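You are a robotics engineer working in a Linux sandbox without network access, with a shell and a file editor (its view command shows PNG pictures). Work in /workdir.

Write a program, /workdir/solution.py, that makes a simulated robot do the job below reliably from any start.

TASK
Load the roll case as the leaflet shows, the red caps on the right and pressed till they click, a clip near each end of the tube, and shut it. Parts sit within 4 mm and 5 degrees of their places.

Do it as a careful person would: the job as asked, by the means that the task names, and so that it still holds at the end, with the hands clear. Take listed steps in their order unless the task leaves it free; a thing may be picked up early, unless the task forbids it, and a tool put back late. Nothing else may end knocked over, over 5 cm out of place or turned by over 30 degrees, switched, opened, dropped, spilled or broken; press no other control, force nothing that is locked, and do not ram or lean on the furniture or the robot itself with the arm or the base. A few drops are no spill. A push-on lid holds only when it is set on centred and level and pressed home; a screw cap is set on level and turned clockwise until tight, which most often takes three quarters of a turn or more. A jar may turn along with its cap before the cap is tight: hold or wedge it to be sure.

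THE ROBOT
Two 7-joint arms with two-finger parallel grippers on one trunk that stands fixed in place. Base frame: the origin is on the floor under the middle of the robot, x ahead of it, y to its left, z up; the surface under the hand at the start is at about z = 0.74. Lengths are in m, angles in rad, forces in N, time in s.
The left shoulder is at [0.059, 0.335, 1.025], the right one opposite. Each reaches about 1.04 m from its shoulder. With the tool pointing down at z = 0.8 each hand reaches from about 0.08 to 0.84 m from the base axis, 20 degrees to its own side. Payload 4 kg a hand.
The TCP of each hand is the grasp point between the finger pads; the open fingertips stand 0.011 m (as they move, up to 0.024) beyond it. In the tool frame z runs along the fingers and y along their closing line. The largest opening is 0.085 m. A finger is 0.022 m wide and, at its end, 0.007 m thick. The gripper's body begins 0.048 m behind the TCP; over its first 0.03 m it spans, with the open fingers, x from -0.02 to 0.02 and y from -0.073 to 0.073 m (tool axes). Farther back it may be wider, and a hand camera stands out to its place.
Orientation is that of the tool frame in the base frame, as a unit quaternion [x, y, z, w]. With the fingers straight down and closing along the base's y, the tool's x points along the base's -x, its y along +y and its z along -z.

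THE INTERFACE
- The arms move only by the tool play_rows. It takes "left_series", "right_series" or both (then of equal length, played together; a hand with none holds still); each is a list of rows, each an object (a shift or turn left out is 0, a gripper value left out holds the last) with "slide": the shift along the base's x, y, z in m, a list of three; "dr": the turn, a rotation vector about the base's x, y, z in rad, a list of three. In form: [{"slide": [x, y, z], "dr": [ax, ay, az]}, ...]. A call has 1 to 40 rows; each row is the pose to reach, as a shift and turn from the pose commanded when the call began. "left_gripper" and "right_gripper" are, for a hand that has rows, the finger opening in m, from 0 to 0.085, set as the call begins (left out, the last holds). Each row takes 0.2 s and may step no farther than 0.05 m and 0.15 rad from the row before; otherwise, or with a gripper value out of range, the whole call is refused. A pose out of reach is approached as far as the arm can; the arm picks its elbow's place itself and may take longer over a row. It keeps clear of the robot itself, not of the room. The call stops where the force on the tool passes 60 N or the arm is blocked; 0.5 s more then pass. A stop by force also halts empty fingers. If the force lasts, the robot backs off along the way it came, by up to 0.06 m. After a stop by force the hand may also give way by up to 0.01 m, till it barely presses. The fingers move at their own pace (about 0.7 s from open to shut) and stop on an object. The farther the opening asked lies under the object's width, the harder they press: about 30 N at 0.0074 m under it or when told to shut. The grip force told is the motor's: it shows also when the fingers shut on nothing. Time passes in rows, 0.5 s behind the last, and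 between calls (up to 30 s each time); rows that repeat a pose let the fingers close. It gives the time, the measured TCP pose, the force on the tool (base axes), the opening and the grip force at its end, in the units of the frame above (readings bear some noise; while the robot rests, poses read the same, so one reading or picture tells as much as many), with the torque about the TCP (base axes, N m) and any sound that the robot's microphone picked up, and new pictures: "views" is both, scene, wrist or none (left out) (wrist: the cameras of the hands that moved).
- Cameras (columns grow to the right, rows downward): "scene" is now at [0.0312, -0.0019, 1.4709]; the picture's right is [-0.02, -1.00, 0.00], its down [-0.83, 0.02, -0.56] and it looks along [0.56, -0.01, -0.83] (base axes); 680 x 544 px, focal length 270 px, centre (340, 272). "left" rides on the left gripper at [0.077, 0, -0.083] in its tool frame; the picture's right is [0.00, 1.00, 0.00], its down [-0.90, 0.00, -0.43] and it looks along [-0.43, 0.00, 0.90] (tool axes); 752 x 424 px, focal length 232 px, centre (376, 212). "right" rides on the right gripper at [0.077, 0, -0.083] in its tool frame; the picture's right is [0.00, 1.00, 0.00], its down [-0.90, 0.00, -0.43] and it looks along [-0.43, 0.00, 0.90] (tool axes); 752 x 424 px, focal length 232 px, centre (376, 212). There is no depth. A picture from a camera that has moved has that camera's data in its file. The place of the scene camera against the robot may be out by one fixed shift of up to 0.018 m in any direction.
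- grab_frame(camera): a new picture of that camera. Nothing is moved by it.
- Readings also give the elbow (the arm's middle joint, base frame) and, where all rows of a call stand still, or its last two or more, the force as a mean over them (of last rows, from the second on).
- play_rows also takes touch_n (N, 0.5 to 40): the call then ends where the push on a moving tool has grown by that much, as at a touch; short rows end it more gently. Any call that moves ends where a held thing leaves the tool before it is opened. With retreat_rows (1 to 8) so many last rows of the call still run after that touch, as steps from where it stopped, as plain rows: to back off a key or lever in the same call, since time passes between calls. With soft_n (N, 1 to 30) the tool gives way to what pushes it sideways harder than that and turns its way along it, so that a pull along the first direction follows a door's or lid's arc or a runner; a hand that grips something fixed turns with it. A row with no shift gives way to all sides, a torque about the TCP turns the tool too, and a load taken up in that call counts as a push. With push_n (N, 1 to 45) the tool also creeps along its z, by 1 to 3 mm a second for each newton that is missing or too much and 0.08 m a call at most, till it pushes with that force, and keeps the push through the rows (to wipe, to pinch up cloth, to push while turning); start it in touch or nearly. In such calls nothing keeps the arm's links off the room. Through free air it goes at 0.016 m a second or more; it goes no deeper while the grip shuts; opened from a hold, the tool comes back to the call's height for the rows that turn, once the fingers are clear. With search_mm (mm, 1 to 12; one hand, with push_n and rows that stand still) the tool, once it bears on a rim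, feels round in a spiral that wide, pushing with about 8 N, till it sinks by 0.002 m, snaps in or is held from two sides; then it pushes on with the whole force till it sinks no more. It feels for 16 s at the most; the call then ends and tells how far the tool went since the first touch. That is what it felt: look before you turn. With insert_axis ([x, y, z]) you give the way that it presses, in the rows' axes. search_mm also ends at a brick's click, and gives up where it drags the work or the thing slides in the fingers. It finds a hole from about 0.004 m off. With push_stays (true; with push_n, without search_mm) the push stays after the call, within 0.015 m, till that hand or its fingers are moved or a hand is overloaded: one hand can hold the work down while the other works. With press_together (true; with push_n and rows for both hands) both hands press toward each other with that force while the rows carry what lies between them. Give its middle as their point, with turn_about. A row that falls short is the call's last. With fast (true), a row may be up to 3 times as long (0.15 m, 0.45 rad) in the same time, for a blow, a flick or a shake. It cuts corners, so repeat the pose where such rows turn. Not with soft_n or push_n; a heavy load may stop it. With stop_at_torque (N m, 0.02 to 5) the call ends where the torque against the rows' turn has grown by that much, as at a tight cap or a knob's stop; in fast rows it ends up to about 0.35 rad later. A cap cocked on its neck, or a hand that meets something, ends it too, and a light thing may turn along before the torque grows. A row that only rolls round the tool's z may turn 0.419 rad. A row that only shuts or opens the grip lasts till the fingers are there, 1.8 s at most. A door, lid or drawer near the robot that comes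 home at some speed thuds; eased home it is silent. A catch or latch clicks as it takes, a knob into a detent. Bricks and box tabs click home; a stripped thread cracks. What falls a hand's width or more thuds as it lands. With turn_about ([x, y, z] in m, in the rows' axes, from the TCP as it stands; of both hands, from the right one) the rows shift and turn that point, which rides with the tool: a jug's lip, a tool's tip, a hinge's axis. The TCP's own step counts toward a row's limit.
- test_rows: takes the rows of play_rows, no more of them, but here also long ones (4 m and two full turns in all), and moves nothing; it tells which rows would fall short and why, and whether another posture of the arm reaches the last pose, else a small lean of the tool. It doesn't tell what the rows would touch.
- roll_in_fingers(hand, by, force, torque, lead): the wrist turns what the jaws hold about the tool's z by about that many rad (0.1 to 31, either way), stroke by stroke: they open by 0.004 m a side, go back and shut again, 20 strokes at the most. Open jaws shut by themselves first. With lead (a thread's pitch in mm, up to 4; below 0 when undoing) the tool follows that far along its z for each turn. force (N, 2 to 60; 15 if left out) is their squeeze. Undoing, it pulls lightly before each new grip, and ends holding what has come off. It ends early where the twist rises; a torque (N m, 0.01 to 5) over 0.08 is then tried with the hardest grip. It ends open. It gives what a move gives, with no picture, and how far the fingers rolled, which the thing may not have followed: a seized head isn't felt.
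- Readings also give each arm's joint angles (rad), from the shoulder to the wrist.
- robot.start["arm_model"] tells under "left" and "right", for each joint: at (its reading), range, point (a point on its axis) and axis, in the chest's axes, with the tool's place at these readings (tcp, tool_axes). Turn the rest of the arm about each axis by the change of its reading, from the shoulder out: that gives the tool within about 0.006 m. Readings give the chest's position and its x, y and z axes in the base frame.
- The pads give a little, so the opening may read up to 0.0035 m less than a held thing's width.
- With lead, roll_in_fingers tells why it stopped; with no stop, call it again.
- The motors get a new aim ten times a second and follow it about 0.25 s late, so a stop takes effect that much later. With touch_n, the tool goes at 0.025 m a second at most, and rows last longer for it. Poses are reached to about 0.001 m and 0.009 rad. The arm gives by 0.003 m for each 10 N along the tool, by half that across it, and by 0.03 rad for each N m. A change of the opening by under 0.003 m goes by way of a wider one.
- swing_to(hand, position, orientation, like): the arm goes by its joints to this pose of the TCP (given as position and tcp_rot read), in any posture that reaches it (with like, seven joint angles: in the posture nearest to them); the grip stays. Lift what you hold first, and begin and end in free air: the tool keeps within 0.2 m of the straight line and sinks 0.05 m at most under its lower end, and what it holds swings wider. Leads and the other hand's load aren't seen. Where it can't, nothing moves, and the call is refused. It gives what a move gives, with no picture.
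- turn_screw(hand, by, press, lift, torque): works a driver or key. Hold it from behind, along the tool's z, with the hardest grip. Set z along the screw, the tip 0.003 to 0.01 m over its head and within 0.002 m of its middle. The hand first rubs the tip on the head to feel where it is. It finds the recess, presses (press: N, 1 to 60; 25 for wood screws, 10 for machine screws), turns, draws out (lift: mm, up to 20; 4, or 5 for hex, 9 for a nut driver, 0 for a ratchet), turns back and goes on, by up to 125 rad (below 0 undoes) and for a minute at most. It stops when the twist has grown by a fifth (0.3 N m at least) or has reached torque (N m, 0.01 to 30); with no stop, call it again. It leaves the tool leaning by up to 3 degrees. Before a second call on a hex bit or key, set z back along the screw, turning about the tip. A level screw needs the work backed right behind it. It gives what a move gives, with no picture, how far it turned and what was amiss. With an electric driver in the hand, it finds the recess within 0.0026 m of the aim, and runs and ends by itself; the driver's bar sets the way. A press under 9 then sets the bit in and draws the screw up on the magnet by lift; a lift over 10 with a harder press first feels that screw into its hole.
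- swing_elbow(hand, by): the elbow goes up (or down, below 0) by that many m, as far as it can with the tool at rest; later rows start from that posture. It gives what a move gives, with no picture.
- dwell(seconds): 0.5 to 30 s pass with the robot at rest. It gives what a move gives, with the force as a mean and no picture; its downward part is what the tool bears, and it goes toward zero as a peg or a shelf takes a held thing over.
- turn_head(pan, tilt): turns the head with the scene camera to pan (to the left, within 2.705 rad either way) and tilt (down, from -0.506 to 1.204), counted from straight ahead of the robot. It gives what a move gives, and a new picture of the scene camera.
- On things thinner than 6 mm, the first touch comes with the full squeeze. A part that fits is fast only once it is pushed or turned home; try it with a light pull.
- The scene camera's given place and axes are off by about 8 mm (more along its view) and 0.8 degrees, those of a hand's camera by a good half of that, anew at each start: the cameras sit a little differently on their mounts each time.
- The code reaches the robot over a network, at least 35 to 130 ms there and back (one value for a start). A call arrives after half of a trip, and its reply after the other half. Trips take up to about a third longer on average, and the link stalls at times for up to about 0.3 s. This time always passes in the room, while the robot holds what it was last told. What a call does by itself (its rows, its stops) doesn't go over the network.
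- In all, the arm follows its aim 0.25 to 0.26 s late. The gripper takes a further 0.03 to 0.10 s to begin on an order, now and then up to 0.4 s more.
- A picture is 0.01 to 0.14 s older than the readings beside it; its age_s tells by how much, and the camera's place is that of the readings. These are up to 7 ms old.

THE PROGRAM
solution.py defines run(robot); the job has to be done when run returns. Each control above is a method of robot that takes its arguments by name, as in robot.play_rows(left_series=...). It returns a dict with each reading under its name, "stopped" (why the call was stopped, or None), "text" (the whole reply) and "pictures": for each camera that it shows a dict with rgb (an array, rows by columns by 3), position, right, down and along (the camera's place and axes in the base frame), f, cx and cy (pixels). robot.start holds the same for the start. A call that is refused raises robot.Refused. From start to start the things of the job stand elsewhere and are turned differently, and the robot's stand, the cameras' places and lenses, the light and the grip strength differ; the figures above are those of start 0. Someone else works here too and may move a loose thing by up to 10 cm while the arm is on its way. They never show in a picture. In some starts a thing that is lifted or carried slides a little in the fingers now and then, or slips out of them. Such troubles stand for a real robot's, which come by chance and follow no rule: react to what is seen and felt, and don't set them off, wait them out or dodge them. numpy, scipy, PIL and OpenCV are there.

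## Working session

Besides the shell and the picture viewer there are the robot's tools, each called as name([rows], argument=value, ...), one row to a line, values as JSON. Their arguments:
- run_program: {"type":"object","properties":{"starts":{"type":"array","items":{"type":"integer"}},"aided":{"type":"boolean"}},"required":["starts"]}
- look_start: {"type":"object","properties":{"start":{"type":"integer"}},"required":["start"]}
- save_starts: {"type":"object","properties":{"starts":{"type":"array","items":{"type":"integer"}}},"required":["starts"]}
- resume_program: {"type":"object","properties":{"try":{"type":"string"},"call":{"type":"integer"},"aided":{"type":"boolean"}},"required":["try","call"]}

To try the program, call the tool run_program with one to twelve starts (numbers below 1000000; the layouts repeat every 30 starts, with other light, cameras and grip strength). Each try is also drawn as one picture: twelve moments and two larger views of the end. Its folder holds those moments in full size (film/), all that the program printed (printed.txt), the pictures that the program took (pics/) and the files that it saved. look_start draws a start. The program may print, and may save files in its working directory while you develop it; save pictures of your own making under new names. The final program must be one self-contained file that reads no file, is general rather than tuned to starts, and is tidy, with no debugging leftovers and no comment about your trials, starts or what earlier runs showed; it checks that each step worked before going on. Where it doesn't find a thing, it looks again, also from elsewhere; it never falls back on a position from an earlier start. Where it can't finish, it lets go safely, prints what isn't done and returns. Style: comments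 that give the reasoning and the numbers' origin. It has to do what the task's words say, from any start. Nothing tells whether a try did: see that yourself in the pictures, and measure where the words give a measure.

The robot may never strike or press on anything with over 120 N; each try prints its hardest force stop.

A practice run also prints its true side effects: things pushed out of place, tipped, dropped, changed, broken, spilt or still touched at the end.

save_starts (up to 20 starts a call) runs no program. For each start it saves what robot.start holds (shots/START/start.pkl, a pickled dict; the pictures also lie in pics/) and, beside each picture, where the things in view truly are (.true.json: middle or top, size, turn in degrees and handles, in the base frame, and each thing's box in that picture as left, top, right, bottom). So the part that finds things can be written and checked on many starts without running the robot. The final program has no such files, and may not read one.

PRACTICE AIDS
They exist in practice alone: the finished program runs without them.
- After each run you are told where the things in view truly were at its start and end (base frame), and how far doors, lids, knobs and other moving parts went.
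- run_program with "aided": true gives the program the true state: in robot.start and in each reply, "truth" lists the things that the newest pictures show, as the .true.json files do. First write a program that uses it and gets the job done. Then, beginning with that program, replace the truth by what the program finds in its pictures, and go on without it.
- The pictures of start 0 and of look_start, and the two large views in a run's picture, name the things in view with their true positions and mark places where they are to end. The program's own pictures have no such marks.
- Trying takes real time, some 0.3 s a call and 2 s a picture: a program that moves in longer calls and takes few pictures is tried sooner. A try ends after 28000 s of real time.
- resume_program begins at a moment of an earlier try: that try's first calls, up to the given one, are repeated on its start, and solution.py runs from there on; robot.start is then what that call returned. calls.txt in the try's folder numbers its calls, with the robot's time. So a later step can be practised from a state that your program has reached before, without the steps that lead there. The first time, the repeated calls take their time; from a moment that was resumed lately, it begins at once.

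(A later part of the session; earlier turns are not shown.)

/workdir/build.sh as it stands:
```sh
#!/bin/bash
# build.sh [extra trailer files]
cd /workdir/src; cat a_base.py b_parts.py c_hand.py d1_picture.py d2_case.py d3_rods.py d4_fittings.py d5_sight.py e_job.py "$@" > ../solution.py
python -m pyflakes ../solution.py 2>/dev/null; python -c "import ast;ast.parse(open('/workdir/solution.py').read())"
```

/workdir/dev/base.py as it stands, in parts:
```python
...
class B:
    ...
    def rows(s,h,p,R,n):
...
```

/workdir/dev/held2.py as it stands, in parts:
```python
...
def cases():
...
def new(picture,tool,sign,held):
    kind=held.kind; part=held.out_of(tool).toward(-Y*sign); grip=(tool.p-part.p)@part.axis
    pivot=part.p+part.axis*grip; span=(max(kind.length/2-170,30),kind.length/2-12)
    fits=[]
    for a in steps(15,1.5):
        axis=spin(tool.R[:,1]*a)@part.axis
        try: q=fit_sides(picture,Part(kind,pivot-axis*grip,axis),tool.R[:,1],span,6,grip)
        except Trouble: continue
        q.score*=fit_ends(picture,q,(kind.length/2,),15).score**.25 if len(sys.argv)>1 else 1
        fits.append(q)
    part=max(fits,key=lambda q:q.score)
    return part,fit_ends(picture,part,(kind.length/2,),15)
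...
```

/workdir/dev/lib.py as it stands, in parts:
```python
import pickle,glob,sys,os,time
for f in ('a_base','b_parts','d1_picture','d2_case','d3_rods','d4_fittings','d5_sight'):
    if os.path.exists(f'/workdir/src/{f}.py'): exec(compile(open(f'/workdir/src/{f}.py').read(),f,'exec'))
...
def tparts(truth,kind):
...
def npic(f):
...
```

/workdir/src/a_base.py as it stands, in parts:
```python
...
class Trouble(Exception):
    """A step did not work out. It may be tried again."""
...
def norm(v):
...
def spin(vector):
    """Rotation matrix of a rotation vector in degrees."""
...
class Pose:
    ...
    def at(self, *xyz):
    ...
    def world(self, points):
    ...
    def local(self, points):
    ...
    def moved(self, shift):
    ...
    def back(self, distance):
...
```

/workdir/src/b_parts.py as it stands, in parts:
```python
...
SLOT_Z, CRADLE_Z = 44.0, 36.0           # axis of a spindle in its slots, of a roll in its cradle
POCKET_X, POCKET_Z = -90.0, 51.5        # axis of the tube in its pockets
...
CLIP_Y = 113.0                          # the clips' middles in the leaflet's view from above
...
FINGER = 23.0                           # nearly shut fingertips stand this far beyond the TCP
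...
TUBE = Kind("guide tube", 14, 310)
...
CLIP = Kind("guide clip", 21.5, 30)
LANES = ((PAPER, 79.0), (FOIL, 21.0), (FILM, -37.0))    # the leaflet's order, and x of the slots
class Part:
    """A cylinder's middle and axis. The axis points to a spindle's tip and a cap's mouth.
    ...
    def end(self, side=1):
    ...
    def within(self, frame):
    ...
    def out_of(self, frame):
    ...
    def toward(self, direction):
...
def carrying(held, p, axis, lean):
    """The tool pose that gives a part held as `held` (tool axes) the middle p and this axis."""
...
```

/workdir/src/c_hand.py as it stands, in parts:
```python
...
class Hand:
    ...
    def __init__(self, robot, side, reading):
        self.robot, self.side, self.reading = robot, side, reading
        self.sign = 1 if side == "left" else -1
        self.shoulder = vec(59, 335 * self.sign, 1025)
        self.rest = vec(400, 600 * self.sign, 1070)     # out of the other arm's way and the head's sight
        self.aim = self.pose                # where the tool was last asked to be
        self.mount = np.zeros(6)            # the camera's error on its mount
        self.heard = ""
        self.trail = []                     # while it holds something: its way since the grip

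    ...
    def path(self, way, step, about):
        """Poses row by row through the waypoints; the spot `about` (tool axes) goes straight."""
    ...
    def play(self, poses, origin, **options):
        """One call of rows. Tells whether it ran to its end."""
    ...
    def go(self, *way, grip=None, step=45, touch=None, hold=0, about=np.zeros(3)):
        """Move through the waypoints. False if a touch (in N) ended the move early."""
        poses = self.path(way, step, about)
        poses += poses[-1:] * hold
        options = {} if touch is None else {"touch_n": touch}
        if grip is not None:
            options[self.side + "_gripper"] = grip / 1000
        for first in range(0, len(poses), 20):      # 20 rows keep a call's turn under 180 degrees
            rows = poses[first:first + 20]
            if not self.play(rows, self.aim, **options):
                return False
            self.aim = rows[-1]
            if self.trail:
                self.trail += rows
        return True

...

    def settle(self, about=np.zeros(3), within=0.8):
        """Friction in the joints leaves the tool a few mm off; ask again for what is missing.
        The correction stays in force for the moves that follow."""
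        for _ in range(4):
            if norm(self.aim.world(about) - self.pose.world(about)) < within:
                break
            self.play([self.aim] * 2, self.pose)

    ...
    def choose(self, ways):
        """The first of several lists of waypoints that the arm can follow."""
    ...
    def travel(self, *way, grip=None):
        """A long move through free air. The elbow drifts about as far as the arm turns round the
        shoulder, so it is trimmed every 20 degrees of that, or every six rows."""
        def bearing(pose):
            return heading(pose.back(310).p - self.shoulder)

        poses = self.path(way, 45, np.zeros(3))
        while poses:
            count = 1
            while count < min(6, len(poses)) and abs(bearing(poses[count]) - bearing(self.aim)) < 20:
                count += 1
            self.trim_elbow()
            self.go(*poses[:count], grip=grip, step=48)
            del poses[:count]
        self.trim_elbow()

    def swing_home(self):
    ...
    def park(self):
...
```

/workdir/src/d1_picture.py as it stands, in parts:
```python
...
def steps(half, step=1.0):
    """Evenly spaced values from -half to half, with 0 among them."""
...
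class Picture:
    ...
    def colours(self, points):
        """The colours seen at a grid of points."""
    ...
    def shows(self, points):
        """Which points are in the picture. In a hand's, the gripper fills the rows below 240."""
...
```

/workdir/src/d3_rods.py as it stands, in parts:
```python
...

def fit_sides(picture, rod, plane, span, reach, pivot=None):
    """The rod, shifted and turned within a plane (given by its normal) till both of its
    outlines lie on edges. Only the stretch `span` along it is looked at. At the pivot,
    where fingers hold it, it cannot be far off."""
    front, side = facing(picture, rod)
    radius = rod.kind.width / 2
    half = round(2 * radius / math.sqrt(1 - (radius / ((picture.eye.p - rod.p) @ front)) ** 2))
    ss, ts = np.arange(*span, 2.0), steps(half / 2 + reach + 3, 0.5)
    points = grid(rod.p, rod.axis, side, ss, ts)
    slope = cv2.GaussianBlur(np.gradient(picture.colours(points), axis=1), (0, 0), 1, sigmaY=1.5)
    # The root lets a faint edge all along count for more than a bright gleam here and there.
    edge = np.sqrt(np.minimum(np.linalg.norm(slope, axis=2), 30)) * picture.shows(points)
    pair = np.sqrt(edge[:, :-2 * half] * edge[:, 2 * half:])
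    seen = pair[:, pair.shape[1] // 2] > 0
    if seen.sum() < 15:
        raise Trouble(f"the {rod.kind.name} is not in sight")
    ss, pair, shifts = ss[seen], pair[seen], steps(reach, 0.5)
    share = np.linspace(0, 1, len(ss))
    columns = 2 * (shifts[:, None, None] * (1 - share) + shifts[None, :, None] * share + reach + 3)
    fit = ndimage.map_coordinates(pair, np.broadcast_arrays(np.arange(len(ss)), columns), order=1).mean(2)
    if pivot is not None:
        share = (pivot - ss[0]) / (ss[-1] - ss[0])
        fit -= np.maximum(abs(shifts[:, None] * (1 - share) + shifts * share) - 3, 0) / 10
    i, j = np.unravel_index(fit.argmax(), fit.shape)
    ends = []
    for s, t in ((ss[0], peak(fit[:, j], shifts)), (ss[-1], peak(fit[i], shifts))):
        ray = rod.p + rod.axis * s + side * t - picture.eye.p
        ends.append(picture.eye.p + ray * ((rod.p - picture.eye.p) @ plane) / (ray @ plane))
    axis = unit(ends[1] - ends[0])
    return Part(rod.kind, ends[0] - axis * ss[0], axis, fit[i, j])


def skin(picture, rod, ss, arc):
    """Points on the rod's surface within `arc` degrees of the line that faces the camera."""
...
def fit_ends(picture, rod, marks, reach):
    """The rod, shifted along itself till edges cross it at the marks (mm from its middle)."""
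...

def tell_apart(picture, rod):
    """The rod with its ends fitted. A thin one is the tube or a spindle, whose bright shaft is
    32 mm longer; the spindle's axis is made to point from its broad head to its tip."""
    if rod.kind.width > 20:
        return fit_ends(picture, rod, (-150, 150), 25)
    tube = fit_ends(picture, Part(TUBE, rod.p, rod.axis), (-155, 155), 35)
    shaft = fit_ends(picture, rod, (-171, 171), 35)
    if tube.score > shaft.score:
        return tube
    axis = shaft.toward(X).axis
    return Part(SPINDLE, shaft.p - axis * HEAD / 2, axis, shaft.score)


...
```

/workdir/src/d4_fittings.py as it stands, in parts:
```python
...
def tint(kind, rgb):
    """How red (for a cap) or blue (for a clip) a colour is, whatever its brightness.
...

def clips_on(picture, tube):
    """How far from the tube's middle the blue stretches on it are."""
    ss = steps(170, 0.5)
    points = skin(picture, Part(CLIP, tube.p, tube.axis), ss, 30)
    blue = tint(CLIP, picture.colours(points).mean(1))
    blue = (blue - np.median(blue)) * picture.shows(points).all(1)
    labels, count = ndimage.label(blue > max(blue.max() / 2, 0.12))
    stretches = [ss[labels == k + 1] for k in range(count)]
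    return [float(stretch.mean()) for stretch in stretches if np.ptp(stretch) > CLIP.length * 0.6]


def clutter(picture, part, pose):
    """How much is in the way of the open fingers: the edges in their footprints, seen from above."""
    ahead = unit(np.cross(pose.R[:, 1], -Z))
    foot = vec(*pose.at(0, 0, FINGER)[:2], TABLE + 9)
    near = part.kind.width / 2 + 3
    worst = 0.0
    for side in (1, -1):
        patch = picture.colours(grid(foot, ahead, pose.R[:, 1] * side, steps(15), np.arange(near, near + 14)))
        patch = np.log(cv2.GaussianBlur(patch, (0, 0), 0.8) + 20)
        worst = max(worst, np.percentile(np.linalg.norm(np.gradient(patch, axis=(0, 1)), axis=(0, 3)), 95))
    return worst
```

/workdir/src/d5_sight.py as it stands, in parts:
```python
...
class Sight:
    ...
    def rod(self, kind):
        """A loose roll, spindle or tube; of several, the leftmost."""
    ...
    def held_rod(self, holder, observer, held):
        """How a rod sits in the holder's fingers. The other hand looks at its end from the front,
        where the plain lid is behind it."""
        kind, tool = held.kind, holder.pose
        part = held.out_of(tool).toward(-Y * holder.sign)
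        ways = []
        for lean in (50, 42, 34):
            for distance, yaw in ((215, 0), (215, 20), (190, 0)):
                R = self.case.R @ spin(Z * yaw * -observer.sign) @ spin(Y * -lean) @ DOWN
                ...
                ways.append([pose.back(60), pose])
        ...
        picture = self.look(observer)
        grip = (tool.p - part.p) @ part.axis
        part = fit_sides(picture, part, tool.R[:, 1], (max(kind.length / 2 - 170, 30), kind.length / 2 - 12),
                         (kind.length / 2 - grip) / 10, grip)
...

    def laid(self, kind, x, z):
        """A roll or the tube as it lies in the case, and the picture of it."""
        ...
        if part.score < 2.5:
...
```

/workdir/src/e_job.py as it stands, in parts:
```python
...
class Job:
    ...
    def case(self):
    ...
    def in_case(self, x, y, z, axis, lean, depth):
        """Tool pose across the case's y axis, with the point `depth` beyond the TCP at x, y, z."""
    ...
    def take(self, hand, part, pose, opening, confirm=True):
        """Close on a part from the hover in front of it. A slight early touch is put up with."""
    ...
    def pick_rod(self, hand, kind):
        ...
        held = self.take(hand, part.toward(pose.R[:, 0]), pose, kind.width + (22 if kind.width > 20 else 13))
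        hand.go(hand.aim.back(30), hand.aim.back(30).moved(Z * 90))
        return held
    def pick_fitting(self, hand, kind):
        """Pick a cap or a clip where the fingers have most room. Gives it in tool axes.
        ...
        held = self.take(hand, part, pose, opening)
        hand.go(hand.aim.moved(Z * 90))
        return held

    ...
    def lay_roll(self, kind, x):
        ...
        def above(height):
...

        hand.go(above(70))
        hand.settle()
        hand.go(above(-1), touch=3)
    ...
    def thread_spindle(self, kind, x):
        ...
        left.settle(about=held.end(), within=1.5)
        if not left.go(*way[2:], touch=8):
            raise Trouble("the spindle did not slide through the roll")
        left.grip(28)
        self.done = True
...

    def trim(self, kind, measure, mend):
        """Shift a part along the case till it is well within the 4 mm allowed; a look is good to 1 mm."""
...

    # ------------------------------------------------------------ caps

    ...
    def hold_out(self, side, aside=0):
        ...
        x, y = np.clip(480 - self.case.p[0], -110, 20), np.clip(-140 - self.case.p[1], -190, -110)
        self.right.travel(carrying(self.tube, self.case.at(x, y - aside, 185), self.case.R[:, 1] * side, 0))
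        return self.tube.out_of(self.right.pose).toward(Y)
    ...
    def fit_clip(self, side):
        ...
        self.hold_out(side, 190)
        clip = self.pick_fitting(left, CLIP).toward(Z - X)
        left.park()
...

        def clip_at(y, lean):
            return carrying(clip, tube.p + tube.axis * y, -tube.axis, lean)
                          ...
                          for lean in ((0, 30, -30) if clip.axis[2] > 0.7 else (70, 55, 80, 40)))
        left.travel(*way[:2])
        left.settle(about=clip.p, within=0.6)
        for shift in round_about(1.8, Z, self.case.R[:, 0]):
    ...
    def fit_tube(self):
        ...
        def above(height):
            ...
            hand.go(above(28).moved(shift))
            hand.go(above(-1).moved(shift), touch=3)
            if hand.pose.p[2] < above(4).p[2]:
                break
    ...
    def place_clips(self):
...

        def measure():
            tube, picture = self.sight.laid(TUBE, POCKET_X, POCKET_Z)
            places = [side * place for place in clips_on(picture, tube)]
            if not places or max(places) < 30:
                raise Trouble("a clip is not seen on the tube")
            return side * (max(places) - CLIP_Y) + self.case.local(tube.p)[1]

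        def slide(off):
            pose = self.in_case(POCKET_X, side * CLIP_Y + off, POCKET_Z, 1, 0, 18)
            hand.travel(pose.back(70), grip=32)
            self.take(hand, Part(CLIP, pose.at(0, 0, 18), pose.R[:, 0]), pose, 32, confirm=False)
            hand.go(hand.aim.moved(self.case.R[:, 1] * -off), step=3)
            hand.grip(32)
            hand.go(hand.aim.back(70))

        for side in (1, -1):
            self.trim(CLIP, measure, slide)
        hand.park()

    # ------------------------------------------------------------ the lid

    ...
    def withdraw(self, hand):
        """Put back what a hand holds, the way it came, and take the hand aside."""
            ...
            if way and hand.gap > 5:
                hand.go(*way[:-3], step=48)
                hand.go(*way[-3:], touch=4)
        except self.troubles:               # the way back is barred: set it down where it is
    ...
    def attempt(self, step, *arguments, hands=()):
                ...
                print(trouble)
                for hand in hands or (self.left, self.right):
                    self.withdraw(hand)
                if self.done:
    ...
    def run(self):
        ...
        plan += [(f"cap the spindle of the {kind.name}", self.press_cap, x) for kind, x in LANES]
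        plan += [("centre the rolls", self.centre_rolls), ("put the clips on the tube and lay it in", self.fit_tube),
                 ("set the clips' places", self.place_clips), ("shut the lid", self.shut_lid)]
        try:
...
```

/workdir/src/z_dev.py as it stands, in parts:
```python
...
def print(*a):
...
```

View /workdir/dev/a.png

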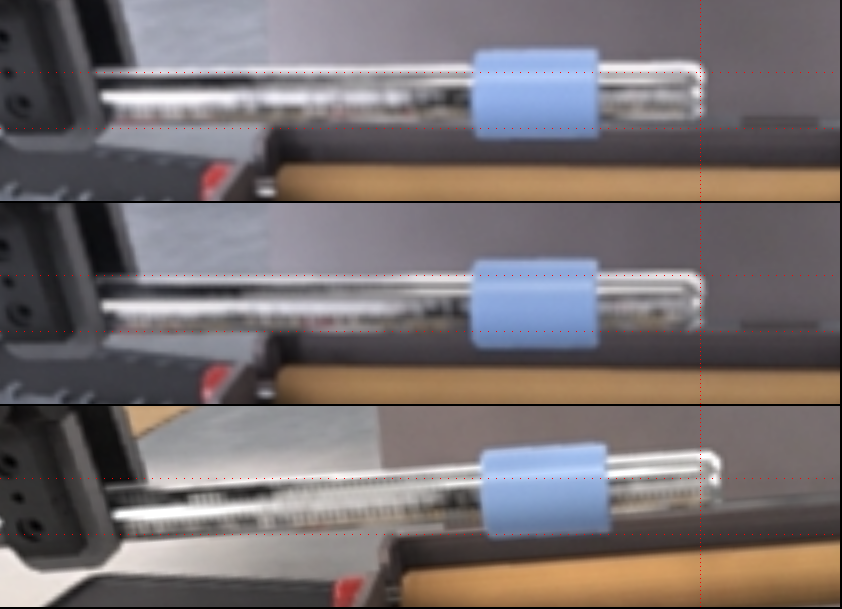

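```bash
cd /workdir; sed -i 's/steps(15,1.5)/steps(15,1)/; s/span,6,grip/span,3,grip/' dev/held2.py; python - <<'P'
import sys; sys.path.insert(0,'/workdir/dev'); sys.argv.append('x')
from held2 import *
E=[]
for pic,tool,sign,held,t in cases():
    t0=time.time(); a,b=new(pic,tool,sign,held); e=((b.p-t.p)@tool.R)[[0,2]]; E.append([*e,a.score,b.score,time.time()-t0])
    if abs(e).max()>2 or pic.name=='031/74:092': print(pic.name,t.kind.name,e.round(1),round(math.degrees(b.within(tool).toward(X).axis[2]),1),round(a.score,1),round(b.score,1))
E=np.array(E); print(E.mean(0),E.std(0),E.min(0),E.max(0))
P
```

```text
026/2:022 roll spindle [ 0.  -2.1] 0.4 6.4 3.8
031/6:034 aluminium foil roll [-0.6 -2.4] 0.9 6.4 4.4
031/68:034 aluminium foil roll [ 0.2 -2.1] 0.8 5.7 3.1
031/68:042 roll spindle [-0.4 -2.3] 0.7 4.6 2.8
031/68:093 guide tube [-1.3  2.1] 2.0 5.2 5.0
031/74:092 guide tube [-0.5  0.6] -0.9 5.0 4.5
031/87:098 guide tube [-1.1  2.1] 0.9 7.8 4.6
[-0.14  0.04  6.29  4.28  0.13] [0.63 1.   1.01 0.66 0.02] [-1.38 -2.45  4.39  2.67  0.1 ] [0.96 2.1  7.93 5.91 0.18]
```

```bash
cd /workdir; python - <<'P'
import re
def sub(f,a,b,n=1):
    s=open(f).read(); assert s.count(a)>=1,(f,a); open(f,'w').write(s.replace(a,b) if n==0 else s.replace(a,b,n))
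open('dev/ed.py','w').write('''def sub(f,a,b):
    f='/workdir/src/'+f+'.py'; s=open(f).read(); assert s.count(a)==1,(f,s.count(a),a); open(f,'w').write(s.replace(a,b))
def between(f,a,b,new):
    f='/workdir/src/'+f+'.py'; s=open(f).read(); assert s.count(a)==1,(f,s.count(a),a); i=s.index(a); j=s.index(b,i+1) if b else len(s); open(f,'w').write(s[:i]+new+s[j:])
''')
P
python - <<'P'
import sys; sys.path.insert(0,'/workdir/dev')
from ed import *
sub('d3_rods','def fit_sides(picture, rod, plane, span, reach, pivot=None):','def fit_sides(picture, rod, plane, span, reach):')
sub('d3_rods','''Only the stretch `span` along it is looked at. At the pivot,
    where fingers hold it, it cannot be far off."""''','''Only the stretch `span` along it is looked at."""''')
sub('d3_rods','''    if pivot is not None:
        share = (pivot - ss[0]) / (ss[-1] - ss[0])
        fit -= np.maximum(abs(shifts[:, None] * (1 - share) + shifts * share) - 3, 0) / 10
''','')
sub('d3_rods','''def tell_apart(picture, rod):
    """The rod with its ends fitted. A thin one is the tube or a spindle, whose bright shaft is
    32 mm longer; the spindle's axis is made to point from its broad head to its tip."""''','''def fit_held(picture, rod, tool):
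    """A held rod, from the sight of its end. It may have sagged about the line between the pads,
    or slid a little, but it stays in their plane."""
    half, grip = rod.kind.length / 2, (tool.p - rod.p) @ rod.axis
    pivot, fits = rod.p + rod.axis * grip, []
    for angle in steps(15):
        for slid in (-4, 0, 4):
            axis = spin(tool.R[:, 1] * angle) @ rod.axis
            guess = Part(rod.kind, pivot + tool.R[:, 2] * slid - axis * grip, axis)
            sides = fit_sides(picture, guess, tool.R[:, 1], (max(half - 170, 30), half - 12), 3)
            fit = fit_ends(picture, sides, (half,), 15)
            fit.score = (sides.score - max(norm(np.cross(fit.p - pivot, fit.axis)) - 3, 0) / 10) * fit.score ** 0.25
            fits.append(fit)
    return max(fits, key=lambda fit: fit.score)


def tell_apart(picture, rod):
    """The rod with its ends fitted. A thin one is the tube or a spindle, whose bright shaft is
    32 mm longer. Spindles lie with the dark head toward the robot."""''')
sub('d3_rods','''    if seen.sum() < 15:
        raise Trouble(f"the {rod.kind.name} is not in sight")
''','''    if seen.sum() < 15:
        return Part(rod.kind, rod.p, rod.axis)
''')
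between('d5_sight','        grip = (tool.p - part.p) @ part.axis\n        part = fit_sides','    def laid','''        part = fit_held(picture, part, tool)
        if part.score < 3.4:
            raise Trouble(f"the {kind.name} is not seen in the {holder.side} hand")
        return part.within(tool).toward(X), picture

''')
P
python - <<'P'
import sys; sys.path.insert(0,'/workdir/dev')
from held2 import *
E=[];N=[]
for pic,tool,sign,held,t in cases():
    t0=time.time(); b=fit_held(pic,held.out_of(tool).toward(-Y*sign),tool); e=((b.p-t.p)@tool.R)[[0,2]]; E.append([*e,b.score,time.time()-t0])
    if abs(e).max()>2.2 or pic.name=='031/74:092': print(pic.name,t.kind.name,e.round(1),round(math.degrees(b.within(tool).toward(X).axis[2]),1),round(b.score,1))
E=np.array(E); print(E.mean(0),E.std(0),E.min(0),E.max(0))
P
```

```text
031/68:042 roll spindle [-0.4 -2.6] 0.8 4.6
031/74:092 guide tube [-0.5  0.6] -0.9 5.0
[-0.13  0.04  6.31  0.37] [0.63 0.92 1.01 0.04] [-1.38 -2.63  4.42  0.27] [0.96 2.06 7.93 0.46]
```

```bash
cd /workdir; python - <<'P'
import sys; sys.path.insert(0,'/workdir/dev')
from lib import *
for f in sorted(glob.glob('/workdir/runs/03*/p*_laid.pkl')+glob.glob('/workdir/runs/02[6-9]*/p*_laid.pkl')):
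    pic=npic(f); C=pic.case; e=C.local(pic.eye.p)
    rolls=[(k,x,tparts(pic.truth,k)) for k,x in LANES]
    tb=[t for t in tparts(pic.truth,TUBE) if abs(C.local(t.p)[0]+90)<5]
    if tb:
        part=fit_sides(pic,Part(TUBE,C.at(-90,0,51.5),C.R[:,1]),Z,(-135,135),10)
        ss=steps(170,.5); pts=skin(pic,Part(CLIP,part.p,part.axis),ss,30); blue=tint(CLIP,pic.colours(pts).mean(1)); blue-=np.median(blue)
        lab,n=ndimage.label(blue>max(blue.max()/2,.12)); st=[ss[lab==k+1] for k in range(n)]
        print(pic.name,'tube',C.local(tb[0].p).round(1),[(s.min(),s.max()) for s in st],[round(C.local(c.p)[1],1) for c in tparts(pic.truth,CLIP)])
    elif all(r and abs(C.local(r[0].p)[0]-x)<5 for k,x,r in rolls):
        out=[]
        for k,x,r in rolls:
            a=fit_sides(pic,Part(k,C.at(x,0,37),C.R[:,1]),Z,(-135,135),10); b=fit_ends(pic,a,(-150,150),7); out.append(((b.p-r[0].p)@C.R[:,1]).round(1))
        print(pic.name,e[:2].round(),np.array(out))
P
```

```text
026/2:028 [-19.   3.] [  -0.3    0.6 -298.3]
026/2:039 [-77.   5.] [-4.  -0.1  0.4]
026/2:060 [ -3. -34.] [ 0.7  0.3 -5.5]
026/2:061 [ -3. -37.] [-0.1  0.1 -4.5]
026/2:062 [ -2. -35.] [ 0.5  0.6 -2.5]
027/2:003 [ -3. -35.] [ 0.5  0.4 -6.5]
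027/2:004 [-21.   3.] [0.5 0.5 1. ]
027/2:005 [-79.   3.] [-7.   0.1  0.5]
028/2:003 [ -3. -35.] [ 0.2 -0.2 -6.5]
028/2:004 [-21.   3.] [0.4 0.4 0.8]
028/2:005 [-79.   3.] [-7.   0.1  0.6]
030/2:046 tube [-89.6   0.4  52. ] [(np.float64(-127.5), np.float64(-97.5)), (np.float64(98.0), np.float64(129.0))] [np.float64(113.5), np.float64(-113.6)]
030/2:047 tube [-89.6   0.4  52. ] [(np.float64(-127.5), np.float64(-97.5)), (np.float64(97.5), np.float64(129.0))] [np.float64(113.5), np.float64(-113.6)]
031/68:052 [-67.   3.] [-8.2 -1.5 -1.4]
031/68:078 [  3. -27.] [ -0.2  -0.2 -10.4]
031/68:079 [  4. -31.] [ -0.9  -0.4 -10.4]
031/68:080 [-52. -34.] [-0.6 -0.5 -1. ]
031/68:081 [-68.   3.] [-9.2 -0.6 -1.2]
031/68:082 [-68.   5.] [-10.2  -0.7  -0.6]
031/68:102 tube [-89.7   2.9  63. ] [(np.float64(-127.0), np.float64(-97.0)), (np.float64(108.0), np.float64(144.5))] [np.float64(-112.6), np.float64(117.3)]
031/68:103 tube [-88.9  -1.   52. ] [(np.float64(-130.0), np.float64(-98.5)), (np.float64(89.5), np.float64(121.5))] [np.float64(-116.5), np.float64(107.5)]
031/68:104 tube [-89.1   0.   52. ] [(np.float64(-128.5), np.float64(-98.0)), (np.float64(99.0), np.float64(131.5))] [np.float64(-115.5), np.float64(117.7)]
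031/68:105 tube [-89.1   0.   52. ] [(np.float64(-129.5), np.float64(-98.5)), (np.float64(97.5), np.float64(129.5))] [np.float64(-115.5), np.float64(115.5)]
031/68:106 tube [-89.1   0.   52. ] [(np.float64(-129.5), np.float64(-98.5)), (np.float64(97.5), np.float64(129.5))] [np.float64(-115.5), np.float64(115.5)]
031/74:052 [-68.  -5.] [-7.2 -1.6 -1.1]
031/74:078 [  7. -38.] [-0.2 -0.6 -9.9]
031/74:079 [-47. -42.] [-1.1 -1.5 -1.2]
031/74:080 [-64.  -4.] [-8.2 -0.9 -0.6]
031/74:081 [-67.  -1.] [-8.2 -1.  -1.5]
031/74:100 tube [-89.1  -0.6  52. ] [(np.float64(-129.0), np.float64(-98.5)), (np.float64(95.0), np.float64(126.5))] [np.float64(-114.1), np.float64(112.2)]
031/74:101 tube [-89.4   0.4  52. ] [(np.float64(-128.0), np.float64(-97.0)), (np.float64(97.0), np.float64(129.0))] [np.float64(-113.2), np.float64(114.9)]
031/74:102 tube [-89.4   0.4  52. ] [(np.float64(-127.5), np.float64(-97.5)), (np.float64(97.0), np.float64(127.5))] [np.float64(-113.2), np.float64(114.9)]
031/87:037 [-11.   2.] [  -1.1   -0.4 -328.5]
031/87:052 [-69.   2.] [-6.7  0.4 -0.4]
031/87:078 [ -2. -25.] [-1.7 -0.9 -9.4]
031/87:079 [-10.   1.] [-0.6  0.1 -0.4]
031/87:080 [-9.  2.] [-0.9  0.5 -0.5]
031/87:081 [-68.   1.] [-9.8  0.8 -0.3]
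031/87:082 [-69.   1.] [-9.8  0.2 -0.2]
```

```bash
cd /workdir; python - <<'P'
import sys; sys.path.insert(0,'/workdir/dev')
from ed import *
sub('d5_sight','if part.score < 3.4:','if part.score < 3.6:')
sub('d3_rods','axis = shaft.toward(X).axis','axis = shaft.toward(X - Y).axis')
sub('d3_rods','Spindles lie with the dark head toward the robot."""','''In the tray a spindle's dark head is toward the robot, in the hand to the left."""''')
between('d4_fittings','def clips_on','def clutter','''def clips_on(picture, tube):
    """How far from the tube's middle the clips on it are. Each is measured by the far edge of
    its blue stretch, since the near edge runs on into its end face."""
    ss, eye = steps(170, 0.5), (picture.eye.p - tube.p) @ tube.axis
    points = skin(picture, Part(CLIP, tube.p, tube.axis), ss, 30)
    blue = tint(CLIP, picture.colours(points).mean(1))
    blue = (blue - np.median(blue)) * picture.shows(points).all(1)
    labels, count = ndimage.label(blue > max(blue.max() / 2, 0.12))
    stretches = [ss[labels == k + 1] - eye for k in range(count)]
    edges = [max(stretch, key=abs) for stretch in stretches if np.ptp(stretch) > CLIP.length * 0.6]
    return [eye + edge - math.copysign(CLIP.length / 2 - 0.7, edge) for edge in edges]      # 0.7: its rounded rim


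''')
# hand
sub('c_hand','''        poses = self.path(way, step, about)
        poses += poses[-1:] * hold''','''        if norm(self.aim.p - self.pose.p) > 15:     # a stop of the other arm has shifted this one
            self.aim = self.pose
        poses = self.path(way, step, about)
        poses += poses[-1:] * hold''')
sub('c_hand','''        for _ in range(4):
            if norm(self.aim.world(about) - self.pose.world(about)) < within:
                break
            self.play([self.aim] * 2, self.pose)''','''        goal = self.aim
        for _ in range(4):
            if norm(goal.world(about) - self.pose.world(about)) < within:
                break
            self.aim = self.pose
            self.go(goal, hold=1)''')
# job
sub('e_job','''        if not left.go(*way[2:], touch=8):
            raise Trouble''','''        if not left.go(*way[2:], touch=8):
            left.go(*(pose for pose in way[:0:-1] if (pose.p - left.aim.p) @ self.case.R[:, 1] > 0))
            raise Trouble''')
between('e_job','    def trim(','    # ------------------------------------------------------------ caps','''    def trim(self, what, measure, mend):
        """Shift parts along the case, the worst first, till all are well within the 4 mm allowed.
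        A look is good to 1 mm. Work on one part may jog the others, so all are measured each time."""
        for limit in (1.6, 1.6, 1.6, 2, 2, 2.5, 3):
            place, off = max(measure(), key=lambda entry: abs(entry[1]))
            if abs(off) < limit:
                return self.right.park()
            mend(place, off)
        raise Trouble(f"the {what} do not stay in their places")

    def centre_rolls(self):
        """No finger fits round the back roll now, so the fingertips ride on a roll's shoulders and drag it."""
        hand = self.right

        def measure():
            return [(x, self.case.local(self.sight.laid(kind, x, CRADLE_Z + 1)[0].p)[1]) for kind, x in LANES]

        def drag(x, off):
            pose = self.in_case(x, -35, CRADLE_Z + 1, 1, 22, FINGER + 12)
            hand.travel(pose.back(40), grip=28)
            hand.go(pose.back(8))
            hand.go(pose.back(-6), touch=3)
            hand.go(hand.aim.back(-1))      # some 3 N more, for the pads to hold
            hand.go(hand.aim.moved(self.case.R[:, 1] * -(off + math.copysign(0.7, off))), step=1.5)
            hand.go(hand.aim.back(40))

        self.trim("rolls", measure, drag)

''')
sub('e_job','''        self.right.travel(carrying(self.tube, self.case.at(x, y - aside, 185), self.case.R[:, 1] * side, 0))''','''        z = 190 - 0.3 * x                   # seen from the front, it then has the plain lid behind it
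        self.right.travel(carrying(self.tube, self.case.at(x, y - aside, z), self.case.R[:, 1] * side, 0))''')
sub('e_job','''self.pick_fitting(left, CLIP).toward(Z - X)''','''self.pick_fitting(left, CLIP).toward(Z + X)''')
between('e_job','        def clip_at(y, lean):','        left.travel(*way[:2])\n        left.settle(about=clip.p, within=0.6)','''        def clip_at(y, way, lean):
            return carrying(clip, tube.p + tube.axis * y, tube.axis * way, lean)

        # A clip that stood is held in line with the fingers. One that lay is held across them,
        # and the hand is then rolled round the tube, away from the other hand.
        holds = ((-1, 0), (-1, 30), (-1, -30)) if clip.axis[2] > 0.7 else ((1, -70), (1, -55), (1, -85), (-1, 85))
        way = left.choose([clip_at(240, *hold).moved(Z * 40)] + [clip_at(y, *hold) for y in (175, 158, CLIP_Y)] for hold in holds)
''')
sub('e_job','''            hand.go(above(-1).moved(shift), touch=3)
            if hand.pose.p[2] < above(4).p[2]:''','''            hand.go(above(-12).moved(shift), touch=3)
            if hand.pose.p[2] < above(4).p[2]:''')
between('e_job','''        def measure():
            tube, picture''','    # ------------------------------------------------------------ the lid','''        def measure():
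            tube, picture = self.sight.laid(TUBE, POCKET_X, POCKET_Z)
            places = [place + self.case.local(tube.p)[1] for place in clips_on(picture, tube)]
            if not places or min(places) > -30 or max(places) < 30:
                raise Trouble("a clip is not seen on the tube")
            return [(CLIP_Y, max(places) - CLIP_Y), (-CLIP_Y, min(places) + CLIP_Y)]

        def slide(y, off):
            pose = self.in_case(POCKET_X, y + off, POCKET_Z, 1, 0, 18)
            hand.travel(pose.back(70), grip=32)
            self.take(hand, Part(CLIP, pose.at(0, 0, 18), pose.R[:, 0]), pose, 32, confirm=False)
            hand.go(hand.aim.moved(self.case.R[:, 1] * -off), step=3)
            hand.grip(32)
            hand.go(hand.aim.back(70))

        self.trim("clips", measure, slide)

''')
sub('e_job','''                for hand in hands or (self.left, self.right):
                    self.withdraw(hand)''','''                for hand in hands or sorted((self.right, self.left), key=lambda hand: bool(hand.trail)):
                    self.withdraw(hand)     # an empty hand first: it may be in the other's way back''')
sub('e_job','''        plan += [("centre the rolls", self.centre_rolls), ("put the clips on the tube and lay it in", self.fit_tube),
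                 ("set the clips' places", self.place_clips), ("shut the lid", self.shut_lid)]''','''        plan += [("put the clips on the tube and lay it in", self.fit_tube), ("set the clips' places", self.place_clips),
                 ("centre the rolls", self.centre_rolls), ("shut the lid", self.shut_lid)]''')
P
grep -n "STEP" runs/031_start87/log.txt | sed -n 12,18p; grep -E "pic (8[0-9]) " runs/031_start87/log.txt | tr '\n' ' '; sed -n 95,108p src/d2_case.py >/dev/null; grep -n "follow" runs/031_start87/log.txt | sed -n 13,16p
```

```text
732:STEP press_cap -37.0 # 728
783:STEP centre_rolls # 779
838:STEP fit_tube # 832
859:STEP fit_clip -1 # 854
928:STEP withdraw left # 922
939:STEP fit_clip -1 # 932
1000:STEP withdraw left # 992
  pic 80 right laid   pic 81 right laid   pic 82 right laid   pic 83 scene followcase   pic 84 scene rod   pic 85 right rodamong   pic 86 right rodamong   pic 87 right confirm   pic 88 left heldrod   pic 89 scene fitting 1351:  pic 123 scene followcase
```

```bash
cd /workdir; python - <<'P'
import sys; sys.path.insert(0,'/workdir/dev')
from ed import *
sub('c_hand','''            self.aim = rows[-1]
            if self.trail:
                self.trail += rows
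''','''            self.aim = rows[-1]
''')
sub('c_hand','''# while it holds something: its way since the grip''','''# while it holds something: its way through free air since the grip''')
sub('c_hand','''    def settle(self,''','''    def lift(self, *way):
        self.go(*way)
        self.trail += way

    def settle(self,''')
sub('c_hand','''            self.go(*poses[:count], grip=grip, step=48)
''','''            self.go(*poses[:count], grip=grip, step=48)
            if self.trail:
                self.trail += poses[:count]
''')
sub('e_job','hand.go(hand.aim.back(30), hand.aim.back(30).moved(Z * 90))','hand.lift(hand.aim.back(30), hand.aim.back(30).moved(Z * 90))')
sub('e_job','''        hand.go(hand.aim.moved(Z * 90))
        return held''','''        hand.lift(hand.aim.moved(Z * 90))
        return held''')
sub('e_job','''        hand.go(above(70))
''','''        hand.travel(above(70))
''')
sub('e_job','''                hand.go(*way[:-3], step=48)
                hand.go(*way[-3:], touch=4)''','''                hand.go(*way[:-2], step=48)
                hand.go(*way[-2:], touch=4)''')
P
dev/resume.sh 031/87 83 'job.attempt(job.fit_tube); job.attempt(job.place_clips); job.attempt(job.centre_rolls); job.attempt(job.shut_lid)'; sed -n 830,838p runs/031_start87/log.txt | cut -c1-80;  sed -n 828,836p runs/031_start87/calls.txt; sed -n 928,930p runs/031_start87/log.txt | cut -c1-80; grep -n "^!!" runs/031_start87/log.txt | head -2
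```

```text
SEE laid clear film roll [-36.3   0.3  37. ] err [ 0.7 -0.2  0. ] 5.9
r #827  1055.2 [ 487. -176.  978.] F[0.1, -0.1, -0.2] g84.7 q[-0.3, 0.7, -1.1, 1
r #828  1056.5 [ 460. -303. 1006.] F[0.6, 0.2, -0.6] g84.7 q[-0.7, 0.6, -1.3, 1.
r #829  1057.7 [ 433. -430. 1033.] F[-0.8, 0.7, -0.2] g84.7 q[-1.2, 0.6, -1.4, 1
r #830  1058.9 [ 408. -558. 1061.] F[0.4, 0.2, -0.3] g84.7 q[-1.4, 0.8, -1.6, 1.
r #831  1059.7 [ 400. -601. 1070.] F[0.2, 0.2, 1.5] g84.7 q[-1.4, 0.8, -1.7, 1.4
  pic 83 scene followcase
SEE fitcase 0 [0. 0.] -0.0 0.742
STEP fit_tube # 832
828 1056.5 s play_rows
829 1057.7 s play_rows
830 1058.9 s play_rows
831 1059.7 s play_rows
832 1060.8 s turn_head
833 1062.0 s turn_head
834 1064.4 s play_rows
835 1064.5 s test_rows
836 1066.4 s play_rows
STEP withdraw left # 922
l #923  1172.2 [322. 194. 894.] F[-0.1, 0.6, -1.1] g21.6 q[-0.4, 0.4, -1.1, 2.2,
l #924  1178.2 [321. 195. 768.] F[-0.6, -0.7, 1.0] g21.6 q[0.0, 0.7, -0.6, 2.3, 
927:!! out of the left hand's reach
999:!! out of the left hand's reach
```

resume_program(try="031_start87", call=831, aided=true)

```text
start 87: the program ran to its end; ended at 2094 s after 831 calls; force stops 0; side effects: none; picture: runs/032_start87/film.png
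truly, at the start (base frame, m): roll case middle [0.522, 0.037, 0.774], turned -80.0 degrees; clear film roll middle [0.431, 0.347, 0.762], turned -88.0 degrees; aluminium foil roll middle [0.433, 0.277, 0.762], turned -88.0 degrees; parchment roll middle [0.428, 0.417, 0.763], turned -88.0 degrees; roll spindle middle [0.454, -0.197, 0.764], turned -91.0 degrees; roll spindle middle [0.453, -0.245, 0.764], turned -91.0 degrees; roll spindle middle [0.451, -0.293, 0.764], turned -91.0 degrees; guide tube middle [0.45, -0.341, 0.764], turned -91.0 degrees; guide clip middle [0.322, 0.195, 0.75], turned 179.0 degrees; guide clip middle [0.319, 0.114, 0.759], turned -164.0 degrees; spindle cap middle [0.305, 0.03, 0.754], turned 90.0 degrees; spindle cap middle [0.305, -0.018, 0.754], turned 90.0 degrees; spindle cap middle [0.253, -0.12, 0.75], turned -150.0 degrees; roll case lid middle [0.678, 0.063, 0.917], turned to 112.0 degrees (shut 0.0, open 112.0); spindle tray middle [0.452, -0.269, 0.752], turned -91.0 degrees; roll tray middle [0.431, 0.347, 0.745], turned -88.0 degrees
truly, at the end (base frame, m): roll case middle [0.522, 0.037, 0.774], turned -81.0 degrees; clear film roll middle [0.487, 0.03, 0.777], turned 9.0 degrees; aluminium foil roll middle [0.542, 0.04, 0.777], turned 9.0 degrees; parchment roll middle [0.601, 0.05, 0.777], turned 9.0 degrees; roll spindle middle [0.6, 0.051, 0.784], turned -171.0 degrees; roll spindle middle [0.543, 0.041, 0.784], turned -171.0 degrees; roll spindle middle [0.486, 0.031, 0.784], turned -171.0 degrees; guide tube middle [0.449, -0.344, 0.764], turned -91.0 degrees; guide clip middle [0.311, 0.2, 0.75], turned 180.0 degrees; guide clip middle [0.319, 0.114, 0.759], turned -164.0 degrees; spindle cap middle [0.514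, -0.14, 0.784], turned -21.0 degrees; spindle cap middle [0.571, -0.13, 0.784], turned -169.0 degrees; spindle cap middle [0.628, -0.12, 0.784], turned -171.0 degrees; red tea towel middle [0.358, -0.702, 0.758]; blue dish cloth middle [0.59, -0.697, 0.759]; roll tray middle [0.431, 0.347, 0.745], turned -88.0 degrees
truly, parts that move: roll case lid turns from 0 (shut) to 112 (open) degrees: 112 at the start, 112 to 112 on the way, 112 at the end
the left hand stopped short: out of reach
out of the left hand's reach
out of the left hand's reach
out of the left hand's reach
out of the left hand's reach
out of the left hand's reach
out of the left hand's reach
out of the left hand's reach
out of the left hand's reach
out of the left hand's reach
out of the left hand's reach
out of the left hand's reach
p(*arguments)
  File "solution.py", line 1488, in new
    r = old(self, *a, **k)
  File "solution.py", line 1291, in fit_tube
    self.attempt(self.fit_clip, side, hands=[self.left])
    ~~~~~~~~~~~~^^^^^^^^^^^^^^^^^^^^^^^^^^^^^^^^^^^^^^^^
  File "solution.py", line 1398, in attempt
    return step(*arguments)
  File "solution.py", line 1488, in new
    r = old(self, *a, **k)
  File "solution.py", line 1270, in fit_clip
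    way = left.choose([clip_at(240, *hold).moved(Z * 40)] + [clip_at(y, *hold) for y in (175, 158, CLIP_Y)] for hold in holds)
  File "solution.py", line 286, in choose
    raise Trouble(f"out of the {self.side} hand's reach")
<run_path>.Trouble: out of the left hand's reach
```

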